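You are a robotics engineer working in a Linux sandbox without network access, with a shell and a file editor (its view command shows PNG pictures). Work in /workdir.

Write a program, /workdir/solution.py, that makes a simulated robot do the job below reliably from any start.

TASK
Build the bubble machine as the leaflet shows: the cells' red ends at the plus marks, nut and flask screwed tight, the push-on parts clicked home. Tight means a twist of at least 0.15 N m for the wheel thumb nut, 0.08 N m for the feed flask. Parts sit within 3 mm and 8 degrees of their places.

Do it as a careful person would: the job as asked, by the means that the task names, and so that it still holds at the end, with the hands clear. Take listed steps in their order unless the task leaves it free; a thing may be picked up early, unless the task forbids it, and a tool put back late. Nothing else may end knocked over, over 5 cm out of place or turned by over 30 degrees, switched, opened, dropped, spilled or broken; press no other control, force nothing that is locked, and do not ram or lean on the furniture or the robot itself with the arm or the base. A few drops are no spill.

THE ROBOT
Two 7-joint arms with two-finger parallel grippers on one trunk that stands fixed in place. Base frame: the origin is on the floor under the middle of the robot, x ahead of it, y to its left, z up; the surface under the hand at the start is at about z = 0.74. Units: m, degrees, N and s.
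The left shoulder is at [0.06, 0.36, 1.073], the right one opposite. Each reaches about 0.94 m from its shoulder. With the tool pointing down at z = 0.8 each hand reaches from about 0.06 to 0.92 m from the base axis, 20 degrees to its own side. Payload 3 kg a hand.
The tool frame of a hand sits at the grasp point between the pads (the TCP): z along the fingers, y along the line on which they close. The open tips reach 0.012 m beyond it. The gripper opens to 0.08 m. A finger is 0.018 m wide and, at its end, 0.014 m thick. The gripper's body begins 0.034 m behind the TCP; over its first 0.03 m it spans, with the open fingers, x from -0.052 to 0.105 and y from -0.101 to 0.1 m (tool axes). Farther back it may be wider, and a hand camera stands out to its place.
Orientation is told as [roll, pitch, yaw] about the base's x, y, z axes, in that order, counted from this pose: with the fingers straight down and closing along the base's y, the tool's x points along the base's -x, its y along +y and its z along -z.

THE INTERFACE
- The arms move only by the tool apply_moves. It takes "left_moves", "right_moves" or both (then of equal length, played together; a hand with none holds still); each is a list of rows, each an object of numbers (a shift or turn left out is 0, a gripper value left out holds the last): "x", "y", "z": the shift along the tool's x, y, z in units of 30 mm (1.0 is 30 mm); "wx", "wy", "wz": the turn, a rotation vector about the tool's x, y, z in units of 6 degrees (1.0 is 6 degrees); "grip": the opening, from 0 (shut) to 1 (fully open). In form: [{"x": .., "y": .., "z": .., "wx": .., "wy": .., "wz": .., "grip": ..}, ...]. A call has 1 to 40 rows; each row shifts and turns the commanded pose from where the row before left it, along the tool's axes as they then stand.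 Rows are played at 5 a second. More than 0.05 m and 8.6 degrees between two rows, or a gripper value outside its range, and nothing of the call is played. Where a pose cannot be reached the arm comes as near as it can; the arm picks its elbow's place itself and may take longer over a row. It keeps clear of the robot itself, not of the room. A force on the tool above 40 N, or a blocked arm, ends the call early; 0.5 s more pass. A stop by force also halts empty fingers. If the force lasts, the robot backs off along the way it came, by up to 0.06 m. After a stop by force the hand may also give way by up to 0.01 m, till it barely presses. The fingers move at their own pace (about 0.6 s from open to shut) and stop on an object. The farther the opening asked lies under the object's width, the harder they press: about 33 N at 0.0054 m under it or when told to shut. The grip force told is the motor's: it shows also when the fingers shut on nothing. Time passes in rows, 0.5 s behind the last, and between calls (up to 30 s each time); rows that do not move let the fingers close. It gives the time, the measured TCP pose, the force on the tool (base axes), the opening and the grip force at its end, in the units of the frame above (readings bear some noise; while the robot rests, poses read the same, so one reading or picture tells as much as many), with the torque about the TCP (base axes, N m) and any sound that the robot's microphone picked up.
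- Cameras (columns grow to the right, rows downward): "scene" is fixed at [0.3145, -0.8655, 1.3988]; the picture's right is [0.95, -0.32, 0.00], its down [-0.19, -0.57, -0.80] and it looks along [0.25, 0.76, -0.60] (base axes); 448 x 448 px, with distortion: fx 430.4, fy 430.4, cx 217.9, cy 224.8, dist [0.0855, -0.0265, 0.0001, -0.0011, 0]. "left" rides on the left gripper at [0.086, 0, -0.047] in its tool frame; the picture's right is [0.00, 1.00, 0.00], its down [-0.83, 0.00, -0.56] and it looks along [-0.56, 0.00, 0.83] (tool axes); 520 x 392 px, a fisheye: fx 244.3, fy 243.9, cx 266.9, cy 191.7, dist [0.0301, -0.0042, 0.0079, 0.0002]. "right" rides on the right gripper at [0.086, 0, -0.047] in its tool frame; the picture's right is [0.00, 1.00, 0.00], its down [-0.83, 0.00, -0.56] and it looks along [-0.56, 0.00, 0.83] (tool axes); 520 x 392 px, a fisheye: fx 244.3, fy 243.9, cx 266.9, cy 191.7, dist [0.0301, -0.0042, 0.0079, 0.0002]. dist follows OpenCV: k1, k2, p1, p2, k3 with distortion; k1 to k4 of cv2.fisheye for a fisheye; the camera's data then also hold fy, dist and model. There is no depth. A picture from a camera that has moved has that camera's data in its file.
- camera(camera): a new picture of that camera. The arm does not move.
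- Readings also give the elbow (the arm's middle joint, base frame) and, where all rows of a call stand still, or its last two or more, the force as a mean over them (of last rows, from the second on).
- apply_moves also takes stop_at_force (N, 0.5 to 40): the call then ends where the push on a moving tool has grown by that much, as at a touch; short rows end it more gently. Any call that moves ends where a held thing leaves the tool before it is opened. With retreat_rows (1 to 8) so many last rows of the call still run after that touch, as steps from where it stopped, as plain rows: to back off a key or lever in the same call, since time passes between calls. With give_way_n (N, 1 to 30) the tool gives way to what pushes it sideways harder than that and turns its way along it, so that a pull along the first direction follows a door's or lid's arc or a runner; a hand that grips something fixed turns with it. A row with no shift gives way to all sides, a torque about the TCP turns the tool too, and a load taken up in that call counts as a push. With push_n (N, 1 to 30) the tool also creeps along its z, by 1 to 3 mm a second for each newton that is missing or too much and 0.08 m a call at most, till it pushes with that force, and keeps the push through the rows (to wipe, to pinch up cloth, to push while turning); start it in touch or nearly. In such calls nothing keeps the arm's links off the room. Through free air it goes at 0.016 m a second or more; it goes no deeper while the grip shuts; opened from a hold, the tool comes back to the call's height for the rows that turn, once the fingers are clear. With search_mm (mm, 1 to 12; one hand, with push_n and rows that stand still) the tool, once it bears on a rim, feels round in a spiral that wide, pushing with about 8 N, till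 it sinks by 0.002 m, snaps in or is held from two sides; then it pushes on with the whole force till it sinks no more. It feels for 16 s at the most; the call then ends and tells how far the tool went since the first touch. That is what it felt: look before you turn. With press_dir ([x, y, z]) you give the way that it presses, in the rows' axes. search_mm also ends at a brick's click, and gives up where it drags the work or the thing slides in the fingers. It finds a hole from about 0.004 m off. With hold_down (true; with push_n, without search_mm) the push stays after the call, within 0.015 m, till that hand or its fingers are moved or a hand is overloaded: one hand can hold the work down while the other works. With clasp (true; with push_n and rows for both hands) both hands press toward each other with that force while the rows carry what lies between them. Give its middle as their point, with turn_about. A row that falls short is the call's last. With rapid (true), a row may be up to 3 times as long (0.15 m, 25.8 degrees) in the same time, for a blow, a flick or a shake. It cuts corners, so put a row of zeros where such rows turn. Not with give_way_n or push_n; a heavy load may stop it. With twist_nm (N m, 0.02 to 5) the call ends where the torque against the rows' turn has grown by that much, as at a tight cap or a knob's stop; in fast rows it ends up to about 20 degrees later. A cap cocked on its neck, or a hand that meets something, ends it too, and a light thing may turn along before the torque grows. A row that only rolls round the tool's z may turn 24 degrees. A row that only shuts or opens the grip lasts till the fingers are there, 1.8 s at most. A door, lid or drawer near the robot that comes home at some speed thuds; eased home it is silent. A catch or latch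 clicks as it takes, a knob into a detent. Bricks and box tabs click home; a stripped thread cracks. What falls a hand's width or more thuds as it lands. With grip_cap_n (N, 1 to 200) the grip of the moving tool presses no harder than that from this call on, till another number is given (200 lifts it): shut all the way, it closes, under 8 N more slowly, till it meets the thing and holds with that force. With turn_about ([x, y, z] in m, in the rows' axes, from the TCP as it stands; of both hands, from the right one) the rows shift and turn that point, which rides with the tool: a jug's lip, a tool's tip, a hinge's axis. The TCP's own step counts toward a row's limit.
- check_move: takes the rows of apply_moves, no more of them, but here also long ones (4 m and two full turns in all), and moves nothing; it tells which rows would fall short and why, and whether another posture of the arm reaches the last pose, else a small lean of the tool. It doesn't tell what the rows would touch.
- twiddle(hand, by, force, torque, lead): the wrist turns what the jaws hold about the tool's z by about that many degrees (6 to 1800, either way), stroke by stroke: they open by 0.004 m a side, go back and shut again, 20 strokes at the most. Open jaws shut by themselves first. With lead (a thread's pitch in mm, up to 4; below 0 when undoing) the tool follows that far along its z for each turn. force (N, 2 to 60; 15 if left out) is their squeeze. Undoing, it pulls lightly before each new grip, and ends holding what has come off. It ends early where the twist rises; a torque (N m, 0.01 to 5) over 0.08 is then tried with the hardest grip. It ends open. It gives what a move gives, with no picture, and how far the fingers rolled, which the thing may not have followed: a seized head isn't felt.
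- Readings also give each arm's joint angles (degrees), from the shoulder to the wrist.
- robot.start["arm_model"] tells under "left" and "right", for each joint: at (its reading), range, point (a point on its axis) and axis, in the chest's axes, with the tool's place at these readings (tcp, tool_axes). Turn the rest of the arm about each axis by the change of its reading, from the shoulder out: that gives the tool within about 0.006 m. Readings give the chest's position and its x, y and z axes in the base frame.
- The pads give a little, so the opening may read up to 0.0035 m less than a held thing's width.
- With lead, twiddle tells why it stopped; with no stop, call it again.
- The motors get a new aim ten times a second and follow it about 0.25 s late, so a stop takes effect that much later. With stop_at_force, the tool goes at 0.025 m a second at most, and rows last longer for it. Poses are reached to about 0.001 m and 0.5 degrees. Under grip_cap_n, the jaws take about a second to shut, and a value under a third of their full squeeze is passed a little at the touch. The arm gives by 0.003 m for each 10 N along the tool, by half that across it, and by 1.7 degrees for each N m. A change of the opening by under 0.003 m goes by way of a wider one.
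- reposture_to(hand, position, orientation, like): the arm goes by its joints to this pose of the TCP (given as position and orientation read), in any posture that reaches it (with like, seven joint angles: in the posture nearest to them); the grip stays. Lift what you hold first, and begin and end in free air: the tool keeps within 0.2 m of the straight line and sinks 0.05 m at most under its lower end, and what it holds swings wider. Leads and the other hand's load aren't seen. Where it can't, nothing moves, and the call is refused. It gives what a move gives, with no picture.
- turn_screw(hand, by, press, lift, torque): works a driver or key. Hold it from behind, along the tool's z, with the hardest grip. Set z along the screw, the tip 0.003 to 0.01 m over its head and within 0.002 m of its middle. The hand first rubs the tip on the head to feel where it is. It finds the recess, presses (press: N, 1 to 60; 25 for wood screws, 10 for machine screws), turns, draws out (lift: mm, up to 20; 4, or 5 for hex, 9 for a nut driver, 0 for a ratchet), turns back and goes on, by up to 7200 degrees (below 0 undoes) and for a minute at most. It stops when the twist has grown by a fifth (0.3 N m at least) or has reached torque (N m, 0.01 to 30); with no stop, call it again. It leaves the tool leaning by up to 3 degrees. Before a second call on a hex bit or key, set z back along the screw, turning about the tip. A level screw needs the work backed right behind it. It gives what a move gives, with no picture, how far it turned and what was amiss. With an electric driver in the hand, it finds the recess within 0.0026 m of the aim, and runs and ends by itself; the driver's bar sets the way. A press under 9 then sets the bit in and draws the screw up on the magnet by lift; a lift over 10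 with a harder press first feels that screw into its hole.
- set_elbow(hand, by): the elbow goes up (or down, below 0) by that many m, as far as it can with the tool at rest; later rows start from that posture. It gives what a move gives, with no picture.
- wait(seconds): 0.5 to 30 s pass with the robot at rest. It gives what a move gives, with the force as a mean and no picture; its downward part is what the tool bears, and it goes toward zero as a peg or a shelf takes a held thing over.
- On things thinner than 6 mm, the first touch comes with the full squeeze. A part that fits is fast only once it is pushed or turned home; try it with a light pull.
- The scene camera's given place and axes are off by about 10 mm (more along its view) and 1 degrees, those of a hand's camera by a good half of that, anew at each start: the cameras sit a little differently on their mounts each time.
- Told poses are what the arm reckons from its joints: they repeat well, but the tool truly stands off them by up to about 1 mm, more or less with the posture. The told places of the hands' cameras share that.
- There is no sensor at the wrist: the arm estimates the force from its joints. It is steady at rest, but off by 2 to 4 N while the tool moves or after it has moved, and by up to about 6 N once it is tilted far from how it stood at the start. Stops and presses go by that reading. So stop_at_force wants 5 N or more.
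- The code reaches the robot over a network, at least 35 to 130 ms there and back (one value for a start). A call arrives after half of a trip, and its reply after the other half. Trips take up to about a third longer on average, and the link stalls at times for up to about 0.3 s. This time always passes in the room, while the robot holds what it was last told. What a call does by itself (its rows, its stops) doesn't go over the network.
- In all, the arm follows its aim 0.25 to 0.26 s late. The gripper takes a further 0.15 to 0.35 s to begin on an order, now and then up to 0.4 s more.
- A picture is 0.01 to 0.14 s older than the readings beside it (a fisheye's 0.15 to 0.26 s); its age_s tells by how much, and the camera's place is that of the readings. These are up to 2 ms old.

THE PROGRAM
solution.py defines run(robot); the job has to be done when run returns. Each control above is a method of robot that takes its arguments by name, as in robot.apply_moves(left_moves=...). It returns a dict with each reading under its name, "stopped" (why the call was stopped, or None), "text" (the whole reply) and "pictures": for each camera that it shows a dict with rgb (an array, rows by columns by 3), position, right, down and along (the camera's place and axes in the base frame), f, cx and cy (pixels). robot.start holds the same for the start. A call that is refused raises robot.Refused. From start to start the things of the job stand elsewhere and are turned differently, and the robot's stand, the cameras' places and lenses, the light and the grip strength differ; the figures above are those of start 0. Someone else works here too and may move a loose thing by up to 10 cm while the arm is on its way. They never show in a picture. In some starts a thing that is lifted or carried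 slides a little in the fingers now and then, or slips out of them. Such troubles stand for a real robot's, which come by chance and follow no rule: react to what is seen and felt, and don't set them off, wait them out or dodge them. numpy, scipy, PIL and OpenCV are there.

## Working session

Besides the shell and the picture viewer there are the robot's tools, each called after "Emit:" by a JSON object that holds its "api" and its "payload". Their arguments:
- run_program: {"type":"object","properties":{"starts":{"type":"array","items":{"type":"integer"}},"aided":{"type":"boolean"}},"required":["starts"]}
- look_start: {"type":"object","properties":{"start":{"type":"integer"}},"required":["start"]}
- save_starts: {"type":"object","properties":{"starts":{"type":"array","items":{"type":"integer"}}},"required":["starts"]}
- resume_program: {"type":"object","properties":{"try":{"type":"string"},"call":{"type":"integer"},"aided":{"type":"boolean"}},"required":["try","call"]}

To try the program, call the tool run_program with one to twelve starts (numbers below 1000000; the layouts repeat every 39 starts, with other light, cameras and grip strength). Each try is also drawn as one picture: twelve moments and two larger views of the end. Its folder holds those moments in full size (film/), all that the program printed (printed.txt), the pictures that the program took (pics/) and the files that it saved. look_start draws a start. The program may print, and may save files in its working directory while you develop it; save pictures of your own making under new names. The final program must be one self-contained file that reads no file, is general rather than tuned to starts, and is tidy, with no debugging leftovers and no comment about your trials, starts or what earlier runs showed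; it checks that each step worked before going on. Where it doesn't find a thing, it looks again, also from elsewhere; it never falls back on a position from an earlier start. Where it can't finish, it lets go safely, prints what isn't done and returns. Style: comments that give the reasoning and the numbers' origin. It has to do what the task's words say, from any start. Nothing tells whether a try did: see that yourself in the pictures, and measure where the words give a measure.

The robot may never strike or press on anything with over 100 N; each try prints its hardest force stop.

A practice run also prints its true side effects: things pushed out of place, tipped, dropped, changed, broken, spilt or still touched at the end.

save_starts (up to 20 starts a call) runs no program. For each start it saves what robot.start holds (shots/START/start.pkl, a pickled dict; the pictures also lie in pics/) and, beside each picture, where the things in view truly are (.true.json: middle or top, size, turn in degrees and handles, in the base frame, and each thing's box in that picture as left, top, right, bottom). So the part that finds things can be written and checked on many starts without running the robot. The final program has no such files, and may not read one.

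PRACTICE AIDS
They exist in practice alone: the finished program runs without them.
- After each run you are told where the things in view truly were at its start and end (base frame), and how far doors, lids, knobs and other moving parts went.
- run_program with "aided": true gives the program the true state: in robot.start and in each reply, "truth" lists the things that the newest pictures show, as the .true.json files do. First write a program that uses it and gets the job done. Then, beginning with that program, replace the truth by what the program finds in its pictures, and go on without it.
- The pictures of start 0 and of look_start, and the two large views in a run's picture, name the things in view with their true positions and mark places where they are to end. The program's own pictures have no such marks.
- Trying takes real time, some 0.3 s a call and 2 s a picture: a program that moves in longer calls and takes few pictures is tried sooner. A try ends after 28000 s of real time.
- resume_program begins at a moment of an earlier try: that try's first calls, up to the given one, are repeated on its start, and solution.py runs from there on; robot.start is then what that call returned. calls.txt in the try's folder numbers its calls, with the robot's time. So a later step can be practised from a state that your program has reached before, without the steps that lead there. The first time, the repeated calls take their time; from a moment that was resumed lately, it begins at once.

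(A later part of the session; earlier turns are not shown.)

Emit:
{"api": "run_program", "payload": {"starts": [182,152,153,154,155,156,157,165,170,177,179,180]}}

```text
start 182: the program ran to its end; ended at 1761 s after 738 calls; force stops 0; side effects: bm arm on the floor; picture: runs/019_start182/film.png
truly, at the start (base frame, m): machine base middle [0.735, -0.064, 0.792], turned -89.0 degrees; battery cell middle [0.534, 0.097, 0.747], turned 107.0 degrees; battery cell middle [0.57, 0.262, 0.747], turned -161.0 degrees; wheel gearbox middle [0.73, 0.21, 0.785], turned -15.0 degrees; drip dish middle [0.607, 0.37, 0.753], turned -98.0 degrees; foam wick middle [0.86, 0.262, 0.766], turned -52.0 degrees; bubble wand middle [0.659, -0.272, 0.747], turned -52.0 degrees; bubble wand middle [0.567, -0.314, 0.747], turned -92.0 degrees; bubble wand middle [0.579, -0.127, 0.747], turned 168.0 degrees; bubble wand middle [0.669, -0.384, 0.747], turned 165.0 degrees; bubble wand middle [0.875, -0.161, 0.747], turned 164.0 degrees; bubble wand middle [0.87, -0.046, 0.747], turned 82.0 degrees; wheel hub middle [0.762, -0.286, 0.749], turned -74.0 degrees; battery cover middle [0.607, 0.0, 0.75], turned -95.0 degrees; speed knob middle [0.545, -0.031, 0.749], turned 58.0 degrees; fan motor middle [0.619, 0.256, 0.759], turned 156.0 degrees
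truly, at the end (base frame, m): machine base middle [0.735, -0.065, 0.792], turned -89.0 degrees; wheel gearbox middle [0.759, -0.054, 0.805], turned 92.0 degrees; drip dish middle [0.761, -0.128, 0.773], turned -63.0 degrees; foam wick middle [0.761, -0.128, 0.79], turned -124.0 degrees; bubble wand middle [0.76, -0.112, 0.829], turned -88.0 degrees; bubble wand middle [0.709, -0.083, 0.829], turned -149.0 degrees; bubble wand middle [0.808, -0.023, 0.829], turned 32.0 degrees; bubble wand middle [0.81, -0.082, 0.829], turned -29.0 degrees; bubble wand middle [0.757, 0.004, 0.829], turned 92.0 degrees; bubble wand middle [0.708, -0.026, 0.829], turned 151.0 degrees; wheel hub middle [0.759, -0.054, 0.827], turned -89.0 degrees; battery cover middle [0.691, -0.054, 0.77], turned -89.0 degrees; speed knob middle [0.69, 0.044, 0.769], turned -19.0 degrees; fan middle [0.759, 0.021, 0.798], turned -17.0 degrees; air duct middle [0.759, 0.021, 0.788], turned -46.0 degrees; wheel thumb nut middle [0.759, -0.054, 0.844], turned 19.0 degrees
the drip dish isn't where it was; trying again
Stopped: the feed arm couldn't be mounted
Not in place: feed flask, feed arm.

start 152: the program ran to its end; ended at 1150 s after 508 calls; force stops 0; side effects: none; picture: runs/019_start152/film.png
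truly, at the start (base frame, m): machine base middle [0.575, 0.062, 0.792], turned -88.0 degrees; battery cell middle [0.404, 0.27, 0.747], turned -98.0 degrees; battery cell middle [0.514, 0.347, 0.747], turned -29.0 degrees; wheel gearbox middle [0.756, 0.274, 0.785], turned -103.0 degrees; drip dish middle [0.6, 0.403, 0.753], turned 117.0 degrees; foam wick middle [0.753, 0.341, 0.766], turned -141.0 degrees; bubble wand middle [0.387, 0.017, 0.747], turned -89.0 degrees; bubble wand middle [0.423, -0.27, 0.747], turned -122.0 degrees; bubble wand middle [0.733, 0.063, 0.747], turned -2.0 degrees; bubble wand middle [0.729, -0.356, 0.747], turned 97.0 degrees; bubble wand middle [0.758, -0.232, 0.747], turned -75.0 degrees; bubble wand middle [0.609, -0.337, 0.747], turned 90.0 degrees; wheel hub middle [0.624, -0.151, 0.749], turned -83.0 degrees; battery cover middle [0.425, 0.143, 0.75], turned -89.0 degrees; speed knob middle [0.436, -0.019, 0.749], turned 171.0 degrees; fan motor middle [0.466, 0.452, 0.759], turned 173.0 degrees
truly, at the end (base frame, m): machine base middle [0.575, 0.062, 0.792], turned -88.0 degrees; wheel gearbox middle [0.599, 0.074, 0.805], turned -87.0 degrees; drip dish middle [0.602, -0.001, 0.773], turned -135.0 degrees; foam wick middle [0.603, -0.002, 0.79], turned -156.0 degrees; bubble wand middle [0.65, 0.047, 0.829], turned -29.0 degrees; bubble wand middle [0.549, 0.045, 0.829], turned -149.0 degrees; bubble wand middle [0.6, 0.017, 0.829], turned -89.0 degrees; bubble wand middle [0.649, 0.104, 0.829], turned 31.0 degrees; bubble wand middle [0.549, 0.103, 0.829], turned 151.0 degrees; bubble wand middle [0.599, 0.133, 0.829], turned 91.0 degrees; wheel hub middle [0.599, 0.075, 0.827], turned -89.0 degrees; battery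 cover middle [0.531, 0.072, 0.77], turned -88.0 degrees; speed knob middle [0.528, 0.17, 0.769], turned 112.0 degrees; fan middle [0.597, 0.149, 0.798], turned 128.0 degrees; air duct middle [0.597, 0.149, 0.788], turned -18.0 degrees; wheel thumb nut middle [0.599, 0.074, 0.844], turned 145.0 degrees
The bubble machine is built.

start 153: the program ran to its end; ended at 1303 s after 570 calls; force stops 0; side effects: none; picture: runs/019_start153/film.png
truly, at the start (base frame, m): machine base middle [0.534, -0.077, 0.792], turned -87.0 degrees; battery cell middle [0.43, 0.212, 0.747], turned 135.0 degrees; battery cell middle [0.419, 0.173, 0.747], turned 27.0 degrees; wheel gearbox middle [0.511, 0.107, 0.785], turned -140.0 degrees; drip dish middle [0.381, 0.316, 0.753], turned -87.0 degrees; foam wick middle [0.707, 0.097, 0.766], turned 42.0 degrees; bubble wand middle [0.42, -0.387, 0.747], turned 2.0 degrees; bubble wand middle [0.431, -0.473, 0.747], turned -137.0 degrees; bubble wand middle [0.575, -0.291, 0.747], turned -117.0 degrees; bubble wand middle [0.44, -0.296, 0.747], turned -55.0 degrees; bubble wand middle [0.678, -0.534, 0.747], turned -154.0 degrees; bubble wand middle [0.588, -0.43, 0.747], turned -97.0 degrees; wheel hub middle [0.685, -0.32, 0.749], turned -149.0 degrees; battery cover middle [0.392, -0.035, 0.75], turned -66.0 degrees; speed knob middle [0.407, -0.139, 0.749], turned -92.0 degrees; fan motor middle [0.729, 0.253, 0.759], turned 81.0 degrees
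truly, at the end (base frame, m): machine base middle [0.555, -0.1, 0.792], turned -87.0 degrees; wheel gearbox middle [0.579, -0.087, 0.805], turned -86.0 degrees; drip dish middle [0.584, -0.163, 0.773], turned -69.0 degrees; foam wick middle [0.584, -0.162, 0.79], turned -63.0 degrees; bubble wand middle [0.577, -0.029, 0.829], turned 92.0 degrees; bubble wand middle [0.63, -0.114, 0.829], turned -28.0 degrees; bubble wand middle [0.529, -0.117, 0.829], turned -148.0 degrees; bubble wand middle [0.628, -0.056, 0.829], turned 32.0 degrees; bubble wand middle [0.581, -0.145, 0.829], turned -88.0 degrees; bubble wand middle [0.527, -0.06, 0.829], turned 153.0 degrees; wheel hub middle [0.579, -0.087, 0.827], turned -148.0 degrees; battery cover middle [0.511, -0.091, 0.77], turned -87.0 degrees; speed knob middle [0.506, 0.007, 0.769], turned -59.0 degrees; fan motor middle [0.575, -0.012, 0.779], turned -21.0 degrees; fan middle [0.575, -0.012, 0.798], turned -15.0 degrees; air duct middle [0.575, -0.012, 0.788], turned -34.0 degrees
the bubble wand slipped out of the fingers; trying again
the feed arm slipped out of the fingers; trying again
The bubble machine is built.

start 154: the program ran to its end; ended at 1290 s after 574 calls; force stops 0; side effects: none; picture: runs/019_start154/film.png
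truly, at the start (base frame, m): machine base middle [0.668, -0.066, 0.792], turned -91.0 degrees; battery cell middle [0.552, 0.26, 0.747], turned 1.0 degrees; battery cell middle [0.554, 0.107, 0.747], turned -51.0 degrees; wheel gearbox middle [0.629, 0.132, 0.785], turned -5.0 degrees; drip dish middle [0.566, 0.33, 0.753], turned 98.0 degrees; foam wick middle [0.744, 0.176, 0.766], turned -120.0 degrees; bubble wand middle [0.531, -0.221, 0.747], turned 6.0 degrees; bubble wand middle [0.514, -0.133, 0.747], turned 58.0 degrees; bubble wand middle [0.541, -0.473, 0.747], turned -71.0 degrees; bubble wand middle [0.716, -0.416, 0.747], turned -53.0 degrees; bubble wand middle [0.806, -0.14, 0.747], turned -43.0 degrees; bubble wand middle [0.783, -0.26, 0.747], turned 0.0 degrees; wheel hub middle [0.539, -0.324, 0.749], turned -6.0 degrees; battery cover middle [0.547, -0.003, 0.75], turned -97.0 degrees; speed knob middle [0.793, -0.024, 0.749], turned 64.0 degrees; fan motor middle [0.904, 0.268, 0.759], turned 35.0 degrees
truly, at the end (base frame, m): machine base middle [0.668, -0.066, 0.792], turned -91.0 degrees; wheel gearbox middle [0.694, -0.055, 0.805], turned -89.0 degrees; drip dish middle [0.693, -0.13, 0.773], turned 83.0 degrees; foam wick middle [0.694, -0.13, 0.79], turned -62.0 degrees; bubble wand middle [0.744, -0.026, 0.829], turned 30.0 degrees; bubble wand middle [0.694, 0.003, 0.829], turned 90.0 degrees; bubble wand middle [0.692, -0.113, 0.829], turned -91.0 degrees; bubble wand middle [0.642, -0.083, 0.829], turned -150.0 degrees; bubble wand middle [0.643, -0.025, 0.829], turned 149.0 degrees; bubble wand middle [0.743, -0.084, 0.829], turned -30.0 degrees; wheel hub middle [0.693, -0.055, 0.827], turned 29.0 degrees; battery cover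 middle [0.626, -0.054, 0.77], turned -91.0 degrees; speed knob middle [0.627, 0.044, 0.769], turned 92.0 degrees; fan middle [0.694, 0.02, 0.798], turned -91.0 degrees; air duct middle [0.694, 0.02, 0.788], turned 96.0 degrees; wheel thumb nut middle [0.694, -0.055, 0.844], turned -106.0 degrees
The bubble machine is built.

start 155: the program ran to its end; ended at 1207 s after 532 calls; force stops 0; side effects: none; picture: runs/019_start155/film.png
truly, at the start (base frame, m): machine base middle [0.607, -0.112, 0.792], turned -90.0 degrees; battery cell middle [0.433, 0.142, 0.747], turned 99.0 degrees; battery cell middle [0.519, 0.102, 0.752], turned -105.0 degrees; wheel gearbox middle [0.673, 0.198, 0.785], turned 47.0 degrees; drip dish middle [0.633, 0.305, 0.753], turned 165.0 degrees; foam wick middle [0.89, 0.101, 0.766], turned 94.0 degrees; bubble wand middle [0.526, -0.324, 0.747], turned 31.0 degrees; bubble wand middle [0.842, -0.487, 0.747], turned -22.0 degrees; bubble wand middle [0.744, -0.22, 0.747], turned 37.0 degrees; bubble wand middle [0.485, -0.427, 0.747], turned -18.0 degrees; bubble wand middle [0.498, -0.536, 0.747], turned 45.0 degrees; bubble wand middle [0.61, -0.45, 0.747], turned -63.0 degrees; wheel hub middle [0.627, -0.324, 0.749], turned -88.0 degrees; battery cover middle [0.464, 0.021, 0.75], turned -84.0 degrees; speed knob middle [0.481, -0.231, 0.749], turned -118.0 degrees; fan motor middle [0.841, 0.082, 0.759], turned 175.0 degrees
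truly, at the end (base frame, m): machine base middle [0.607, -0.112, 0.792], turned -90.0 degrees; wheel gearbox middle [0.632, -0.101, 0.805], turned 91.0 degrees; drip dish middle [0.632, -0.177, 0.773], turned 162.0 degrees; foam wick middle [0.632, -0.177, 0.79], turned 59.0 degrees; bubble wand middle [0.683, -0.073, 0.829], turned 29.0 degrees; bubble wand middle [0.582, -0.129, 0.829], turned -150.0 degrees; bubble wand middle [0.682, -0.131, 0.829], turned -31.0 degrees; bubble wand middle [0.582, -0.071, 0.829], turned 149.0 degrees; bubble wand middle [0.634, -0.043, 0.829], turned 89.0 degrees; bubble wand middle [0.631, -0.159, 0.829], turned -91.0 degrees; wheel hub middle [0.632, -0.101, 0.827], turned -91.0 degrees; battery cover middle [0.564, -0.101, 0.77], turned -90.0 degrees; speed knob middle [0.565, -0.003, 0.769], turned -45.0 degrees; fan motor middle [0.633, -0.026, 0.779], turned 161.0 degrees; fan middle [0.633, -0.026, 0.798], turned 53.0 degrees; air duct middle [0.633, -0.026, 0.788], turned 49.0 degrees
The bubble machine is built.

start 156: the program ran to its end; ended at 1252 s after 537 calls; force stops 0; side effects: none; picture: runs/019_start156/film.png
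truly, at the start (base frame, m): machine base middle [0.575, -0.117, 0.792], turned -85.0 degrees; battery cell middle [0.436, 0.187, 0.747], turned 26.0 degrees; battery cell middle [0.553, 0.108, 0.747], turned -161.0 degrees; wheel gearbox middle [0.537, 0.185, 0.785], turned -177.0 degrees; drip dish middle [0.641, 0.247, 0.753], turned -91.0 degrees; foam wick middle [0.821, 0.065, 0.766], turned -65.0 degrees; bubble wand middle [0.422, -0.35, 0.747], turned -68.0 degrees; bubble wand middle [0.475, -0.473, 0.747], turned -172.0 degrees; bubble wand middle [0.749, -0.34, 0.747], turned 137.0 degrees; bubble wand middle [0.443, -0.246, 0.747], turned -57.0 degrees; bubble wand middle [0.587, -0.423, 0.747], turned -108.0 degrees; bubble wand middle [0.511, -0.389, 0.747], turned 126.0 degrees; wheel hub middle [0.652, -0.313, 0.749], turned -92.0 degrees; battery cover middle [0.43, -0.089, 0.75], turned 109.0 degrees; speed knob middle [0.566, -0.311, 0.749], turned -50.0 degrees; fan motor middle [0.788, 0.166, 0.759], turned -120.0 degrees
truly, at the end (base frame, m): machine base middle [0.574, -0.117, 0.792], turned -86.0 degrees; wheel gearbox middle [0.599, -0.104, 0.805], turned 96.0 degrees; drip dish middle [0.605, -0.178, 0.773], turned 92.0 degrees; foam wick middle [0.606, -0.178, 0.79], turned -132.0 degrees; bubble wand middle [0.653, -0.124, 0.829], turned -20.0 degrees; bubble wand middle [0.554, -0.14, 0.829], turned -140.0 degrees; bubble wand middle [0.644, -0.066, 0.829], turned 40.0 degrees; bubble wand middle [0.544, -0.083, 0.829], turned 160.0 degrees; bubble wand middle [0.608, -0.161, 0.829], turned -81.0 degrees; bubble wand middle [0.59, -0.046, 0.829], turned 100.0 degrees; wheel hub middle [0.599, -0.103, 0.827], turned -81.0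 degrees; battery cover middle [0.531, -0.109, 0.77], turned 94.0 degrees; speed knob middle [0.523, -0.011, 0.769], turned -1.0 degrees; fan motor middle [0.593, -0.029, 0.779], turned 154.0 degrees; fan middle [0.593, -0.029, 0.798], turned 58.0 degrees; air duct middle [0.593, -0.029, 0.788], turned -94.0 degrees
the battery cell isn't where it was; trying again
The bubble machine is built.

start 157: the program ran to its end; ended at 1332 s after 561 calls; force stops 0; side effects: none; picture: runs/019_start157/film.png
truly, at the start (base frame, m): machine base middle [0.47, -0.002, 0.792], turned -90.0 degrees; battery cell middle [0.39, 0.314, 0.747], turned -17.0 degrees; battery cell middle [0.489, 0.331, 0.747], turned -164.0 degrees; wheel gearbox middle [0.563, 0.335, 0.785], turned -149.0 degrees; drip dish middle [0.455, 0.216, 0.753], turned -41.0 degrees; foam wick middle [0.317, 0.401, 0.766], turned -63.0 degrees; bubble wand middle [0.357, -0.272, 0.747], turned -83.0 degrees; bubble wand middle [0.369, -0.415, 0.747], turned 7.0 degrees; bubble wand middle [0.465, -0.191, 0.747], turned -62.0 degrees; bubble wand middle [0.464, -0.291, 0.747], turned -26.0 degrees; bubble wand middle [0.671, -0.222, 0.747], turned 116.0 degrees; bubble wand middle [0.578, -0.408, 0.747], turned 167.0 degrees; wheel hub middle [0.566, -0.229, 0.749], turned -95.0 degrees; battery cover middle [0.319, 0.08, 0.75], turned -103.0 degrees; speed knob middle [0.365, -0.064, 0.749], turned -162.0 degrees; fan motor middle [0.386, -0.183, 0.759], turned 14.0 degrees
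truly, at the end (base frame, m): machine base middle [0.469, -0.001, 0.792], turned -90.0 degrees; wheel gearbox middle [0.494, 0.01, 0.805], turned 89.0 degrees; drip dish middle [0.495, -0.065, 0.773], turned 18.0 degrees; foam wick middle [0.495, -0.065, 0.79], turned -131.0 degrees; bubble wand middle [0.544, -0.019, 0.829], turned -30.0 degrees; bubble wand middle [0.444, 0.04, 0.829], turned 150.0 degrees; bubble wand middle [0.443, -0.018, 0.829], turned -150.0 degrees; bubble wand middle [0.494, 0.069, 0.829], turned 89.0 degrees; bubble wand middle [0.544, 0.039, 0.829], turned 29.0 degrees; bubble wand middle [0.493, -0.048, 0.829], turned -91.0 degrees; wheel hub middle [0.494, 0.011, 0.827], turned -91.0 degrees; battery cover middle [0.426, 0.01, 0.77], turned -90.0 degrees; speed knob middle [0.425, 0.108, 0.769], turned -87.0 degrees; fan middle [0.494, 0.085, 0.798], turned 54.0 degrees; air duct middle [0.494, 0.085, 0.788], turned 140.0 degrees; wheel thumb nut middle [0.494, 0.01, 0.844], turned -134.0 degrees
The bubble machine is built.

start 165: the program ran to its end; ended at 1683 s after 762 calls; force stops 0; side effects: none; picture: runs/019_start165/film.png
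truly, at the start (base frame, m): machine base middle [0.5, -0.091, 0.792], turned -89.0 degrees; battery cell middle [0.36, 0.086, 0.752], turned 1.0 degrees; battery cell middle [0.527, 0.134, 0.747], turned 78.0 degrees; wheel gearbox middle [0.528, 0.324, 0.785], turned 117.0 degrees; drip dish middle [0.595, 0.169, 0.753], turned -127.0 degrees; foam wick middle [0.577, 0.098, 0.766], turned 34.0 degrees; bubble wand middle [0.376, -0.173, 0.747], turned 57.0 degrees; bubble wand middle [0.409, -0.311, 0.747], turned -88.0 degrees; bubble wand middle [0.534, -0.542, 0.747], turned 0.0 degrees; bubble wand middle [0.375, -0.414, 0.747], turned -86.0 degrees; bubble wand middle [0.342, -0.323, 0.747], turned -85.0 degrees; bubble wand middle [0.544, -0.455, 0.747], turned -143.0 degrees; wheel hub middle [0.719, -0.202, 0.749], turned 101.0 degrees; battery cover middle [0.377, -0.035, 0.75], turned -98.0 degrees; speed knob middle [0.617, -0.225, 0.749], turned -129.0 degrees; fan motor middle [0.387, 0.228, 0.759], turned -114.0 degrees
truly, at the end (base frame, m): machine base middle [0.5, -0.091, 0.792], turned -89.0 degrees; battery cell middle [0.457, -0.113, 0.767], turned -88.0 degrees; battery cell middle [0.456, -0.047, 0.767], turned -88.0 degrees; wheel gearbox middle [0.528, 0.324, 0.785], turned 117.0 degrees; drip dish middle [0.595, 0.169, 0.753], turned -127.0 degrees; foam wick middle [0.577, 0.098, 0.766], turned 34.0 degrees; bubble wand middle [0.376, -0.173, 0.747], turned 57.0 degrees; bubble wand middle [0.409, -0.311, 0.747], turned -88.0 degrees; bubble wand middle [0.534, -0.542, 0.747], turned 0.0 degrees; bubble wand middle [0.375, -0.414, 0.747], turned -86.0 degrees; bubble wand middle [0.342, -0.323, 0.747], turned -85.0 degrees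; bubble wand middle [0.544, -0.455, 0.747], turned -143.0 degrees; wheel hub middle [0.719, -0.202, 0.749], turned 101.0 degrees; battery cover middle [0.377, -0.035, 0.75], turned -98.0 degrees; speed knob middle [0.617, -0.225, 0.749], turned -129.0 degrees; fan motor middle [0.387, 0.228, 0.759], turned -114.0 degrees
Stopped: the speed knob couldn't be mounted
Not in place: wheel hub, battery cover, air duct, drip dish, wheel thumb nut, wheel gearbox, foam wick, feed flask, fan, bubble wand, bubble wand, bubble wand, bubble wand, bubble wand, bubble wand, feed arm, speed knob, fan motor.

start 170: the program ran to its end; ended at 1218 s after 536 calls; force stops 0; side effects: none; picture: runs/019_start170/film.png
truly, at the start (base frame, m): machine base middle [0.614, -0.059, 0.792], turned -89.0 degrees; battery cell middle [0.445, 0.233, 0.747], turned 110.0 degrees; battery cell middle [0.572, 0.168, 0.747], turned 57.0 degrees; wheel gearbox middle [0.772, 0.25, 0.785], turned 102.0 degrees; drip dish middle [0.457, 0.32, 0.753], turned -70.0 degrees; foam wick middle [0.715, 0.285, 0.766], turned -87.0 degrees; bubble wand middle [0.833, -0.329, 0.747], turned -45.0 degrees; bubble wand middle [0.674, -0.381, 0.747], turned -1.0 degrees; bubble wand middle [0.532, -0.287, 0.747], turned -105.0 degrees; bubble wand middle [0.47, -0.061, 0.747], turned 113.0 degrees; bubble wand middle [0.532, -0.405, 0.747], turned -122.0 degrees; bubble wand middle [0.463, -0.256, 0.747], turned -82.0 degrees; wheel hub middle [0.788, -0.172, 0.749], turned 21.0 degrees; battery cover middle [0.649, 0.206, 0.75], turned -101.0 degrees; speed knob middle [0.739, -0.263, 0.749], turned -37.0 degrees; fan motor middle [0.59, 0.302, 0.759], turned 75.0 degrees
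truly, at the end (base frame, m): machine base middle [0.613, -0.059, 0.792], turned -88.0 degrees; wheel gearbox middle [0.638, -0.047, 0.805], turned 93.0 degrees; drip dish middle [0.64, -0.121, 0.773], turned -71.0 degrees; foam wick middle [0.641, -0.122, 0.79], turned -75.0 degrees; bubble wand middle [0.686, -0.013, 0.829], turned 35.0 degrees; bubble wand middle [0.633, 0.012, 0.829], turned 95.0 degrees; bubble wand middle [0.585, -0.021, 0.829], turned 154.0 degrees; bubble wand middle [0.59, -0.079, 0.829], turned -146.0 degrees; bubble wand middle [0.642, -0.104, 0.829], turned -86.0 degrees; bubble wand middle [0.69, -0.071, 0.829], turned -25.0 degrees; wheel hub middle [0.638, -0.046, 0.827], turned 94.0 degrees; battery cover middle [0.57, -0.048, 0.77], turned -88.0 degrees; speed knob middle [0.567, 0.05, 0.769], turned -36.0 degrees; fan motor middle [0.636, 0.029, 0.779], turned 61.0 degrees; fan middle [0.636, 0.028, 0.798], turned -89.0 degrees; air duct middle [0.636, 0.029, 0.788], turned -169.0 degrees
The bubble machine is built.

start 177: the program ran to its end; ended at 1309 s after 546 calls; force stops 0; side effects: none; picture: runs/019_start177/film.png
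truly, at the start (base frame, m): machine base middle [0.566, -0.154, 0.792], turned 90.0 degrees; battery cell middle [0.473, -0.012, 0.747], turned -7.0 degrees; battery cell middle [0.57, 0.034, 0.747], turned -102.0 degrees; wheel gearbox middle [0.48, 0.15, 0.785], turned 133.0 degrees; drip dish middle [0.726, 0.223, 0.753], turned 82.0 degrees; foam wick middle [0.646, 0.207, 0.766], turned -99.0 degrees; bubble wand middle [0.458, -0.511, 0.747], turned 25.0 degrees; bubble wand middle [0.484, -0.586, 0.747], turned -177.0 degrees; bubble wand middle [0.488, -0.405, 0.747], turned -4.0 degrees; bubble wand middle [0.554, -0.499, 0.747], turned -102.0 degrees; bubble wand middle [0.762, -0.389, 0.747], turned -119.0 degrees; bubble wand middle [0.739, -0.221, 0.747], turned 28.0 degrees; wheel hub middle [0.663, -0.381, 0.749], turned -87.0 degrees; battery cover middle [0.43, -0.108, 0.75], turned 95.0 degrees; speed knob middle [0.438, -0.219, 0.749], turned -90.0 degrees; fan motor middle [0.572, 0.097, 0.759], turned 5.0 degrees
truly, at the end (base frame, m): machine base middle [0.565, -0.154, 0.792], turned 90.0 degrees; wheel gearbox middle [0.54, -0.166, 0.805], turned 89.0 degrees; drip dish middle [0.54, -0.091, 0.773], turned 49.0 degrees; foam wick middle [0.539, -0.092, 0.79], turned -135.0 degrees; bubble wand middle [0.541, -0.107, 0.829], turned 89.0 degrees; bubble wand middle [0.539, -0.223, 0.829], turned -91.0 degrees; bubble wand middle [0.591, -0.137, 0.829], turned 30.0 degrees; bubble wand middle [0.59, -0.195, 0.829], turned -30.0 degrees; bubble wand middle [0.489, -0.194, 0.829], turned -151.0 degrees; bubble wand middle [0.49, -0.135, 0.829], turned 149.0 degrees; wheel hub middle [0.54, -0.165, 0.827], turned -91.0 degrees; battery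 cover middle [0.608, -0.166, 0.77], turned 90.0 degrees; speed knob middle [0.608, -0.264, 0.769], turned -106.0 degrees; fan middle [0.54, -0.24, 0.798], turned 90.0 degrees; air duct middle [0.54, -0.241, 0.788], turned 14.0 degrees; wheel thumb nut middle [0.54, -0.166, 0.844], turned -32.0 degrees
the bubble wand slipped out of the fingers; trying again
The bubble machine is built.

start 179: the program ran to its end; ended at 1416 s after 577 calls; force stops 0; side effects: none; picture: runs/019_start179/film.png
truly, at the start (base frame, m): machine base middle [0.514, -0.044, 0.792], turned -88.0 degrees; battery cell middle [0.374, 0.166, 0.747], turned -167.0 degrees; battery cell middle [0.527, 0.17, 0.747], turned 113.0 degrees; wheel gearbox middle [0.655, 0.213, 0.785], turned 16.0 degrees; drip dish middle [0.427, 0.297, 0.753], turned 23.0 degrees; foam wick middle [0.611, 0.136, 0.766], turned 91.0 degrees; bubble wand middle [0.363, -0.31, 0.747], turned 63.0 degrees; bubble wand middle [0.577, -0.491, 0.747], turned 136.0 degrees; bubble wand middle [0.429, -0.261, 0.747], turned -93.0 degrees; bubble wand middle [0.53, -0.33, 0.747], turned 150.0 degrees; bubble wand middle [0.554, -0.237, 0.747], turned -80.0 degrees; bubble wand middle [0.394, -0.168, 0.747], turned -72.0 degrees; wheel hub middle [0.671, -0.228, 0.749], turned -15.0 degrees; battery cover middle [0.382, 0.036, 0.75], turned -82.0 degrees; speed knob middle [0.367, -0.071, 0.749], turned -7.0 degrees; fan motor middle [0.69, 0.343, 0.759], turned 118.0 degrees
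truly, at the end (base frame, m): machine base middle [0.514, -0.045, 0.792], turned -88.0 degrees; wheel gearbox middle [0.539, -0.033, 0.805], turned -87.0 degrees; drip dish middle [0.542, -0.108, 0.773], turned -158.0 degrees; foam wick middle [0.542, -0.108, 0.79], turned 44.0 degrees; bubble wand middle [0.49, -0.002, 0.829], turned 149.0 degrees; bubble wand middle [0.59, -0.004, 0.829], turned 30.0 degrees; bubble wand middle [0.488, -0.061, 0.829], turned -151.0 degrees; bubble wand middle [0.54, 0.026, 0.829], turned 90.0 degrees; bubble wand middle [0.537, -0.091, 0.829], turned -92.0 degrees; bubble wand middle [0.589, -0.063, 0.829], turned -32.0 degrees; wheel hub middle [0.539, -0.032, 0.827], turned -31.0 degrees; battery cover middle [0.471, -0.035, 0.77], turned -89.0 degrees; speed knob middle [0.468, 0.063, 0.769], turned 39.0 degrees; fan middle [0.537, 0.042, 0.798], turned 127.0 degrees; air duct middle [0.537, 0.042, 0.788], turned 172.0 degrees; wheel thumb nut middle [0.539, -0.033, 0.844], turned -121.0 degrees
The bubble machine is built.

start 180: the program ran to its end; ended at 1654 s after 684 calls; force stops 0; side effects: none; picture: runs/019_start180/film.png
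truly, at the start (base frame, m): machine base middle [0.513, 0.033, 0.792], turned -96.0 degrees; battery cell middle [0.443, 0.24, 0.753], turned 14.0 degrees; battery cell middle [0.468, 0.335, 0.75], turned 76.0 degrees; wheel gearbox middle [0.492, 0.433, 0.785], turned 3.0 degrees; drip dish middle [0.379, 0.434, 0.753], turned -88.0 degrees; foam wick middle [0.348, 0.125, 0.766], turned -168.0 degrees; bubble wand middle [0.367, 0.002, 0.747], turned 97.0 degrees; bubble wand middle [0.52, -0.344, 0.747], turned -79.0 degrees; bubble wand middle [0.435, -0.172, 0.747], turned -113.0 degrees; bubble wand middle [0.374, -0.092, 0.747], turned 9.0 degrees; bubble wand middle [0.653, -0.074, 0.747], turned -72.0 degrees; bubble wand middle [0.747, -0.342, 0.747], turned -35.0 degrees; wheel hub middle [0.796, -0.209, 0.749], turned 56.0 degrees; battery cover middle [0.397, 0.139, 0.75], turned -90.0 degrees; speed knob middle [0.679, 0.102, 0.749], turned 0.0 degrees; fan motor middle [0.558, 0.324, 0.759], turned -132.0 degrees
truly, at the end (base frame, m): machine base middle [0.51, 0.033, 0.792], turned -97.0 degrees; wheel gearbox middle [0.536, 0.041, 0.805], turned -96.0 degrees; drip dish middle [0.527, -0.033, 0.773], turned -107.0 degrees; foam wick middle [0.527, -0.033, 0.79], turned 66.0 degrees; bubble wand middle [0.59, 0.063, 0.829], turned 22.0 degrees; bubble wand middle [0.581, 0.005, 0.829], turned -38.0 degrees; bubble wand middle [0.481, 0.02, 0.829], turned -158.0 degrees; bubble wand middle [0.544, 0.099, 0.829], turned 82.0 degrees; bubble wand middle [0.527, -0.016, 0.829], turned -98.0 degrees; bubble wand middle [0.49, 0.077, 0.829], turned 142.0 degrees; wheel hub middle [0.535, 0.042, 0.827], turned 82.0 degrees; battery cover middle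 [0.468, 0.05, 0.77], turned -97.0 degrees; speed knob middle [0.481, 0.147, 0.769], turned -57.0 degrees; fan middle [0.545, 0.116, 0.798], turned -169.0 degrees; air duct middle [0.545, 0.116, 0.788], turned -77.0 degrees; wheel thumb nut middle [0.536, 0.041, 0.844], turned 103.0 degrees
the battery cell slipped out of the fingers; trying again
the battery cell slipped out of the fingers; trying again
the drip dish slipped out of the fingers; trying again
the bubble wand slipped out of the fingers; trying again
The bubble machine is built.
```

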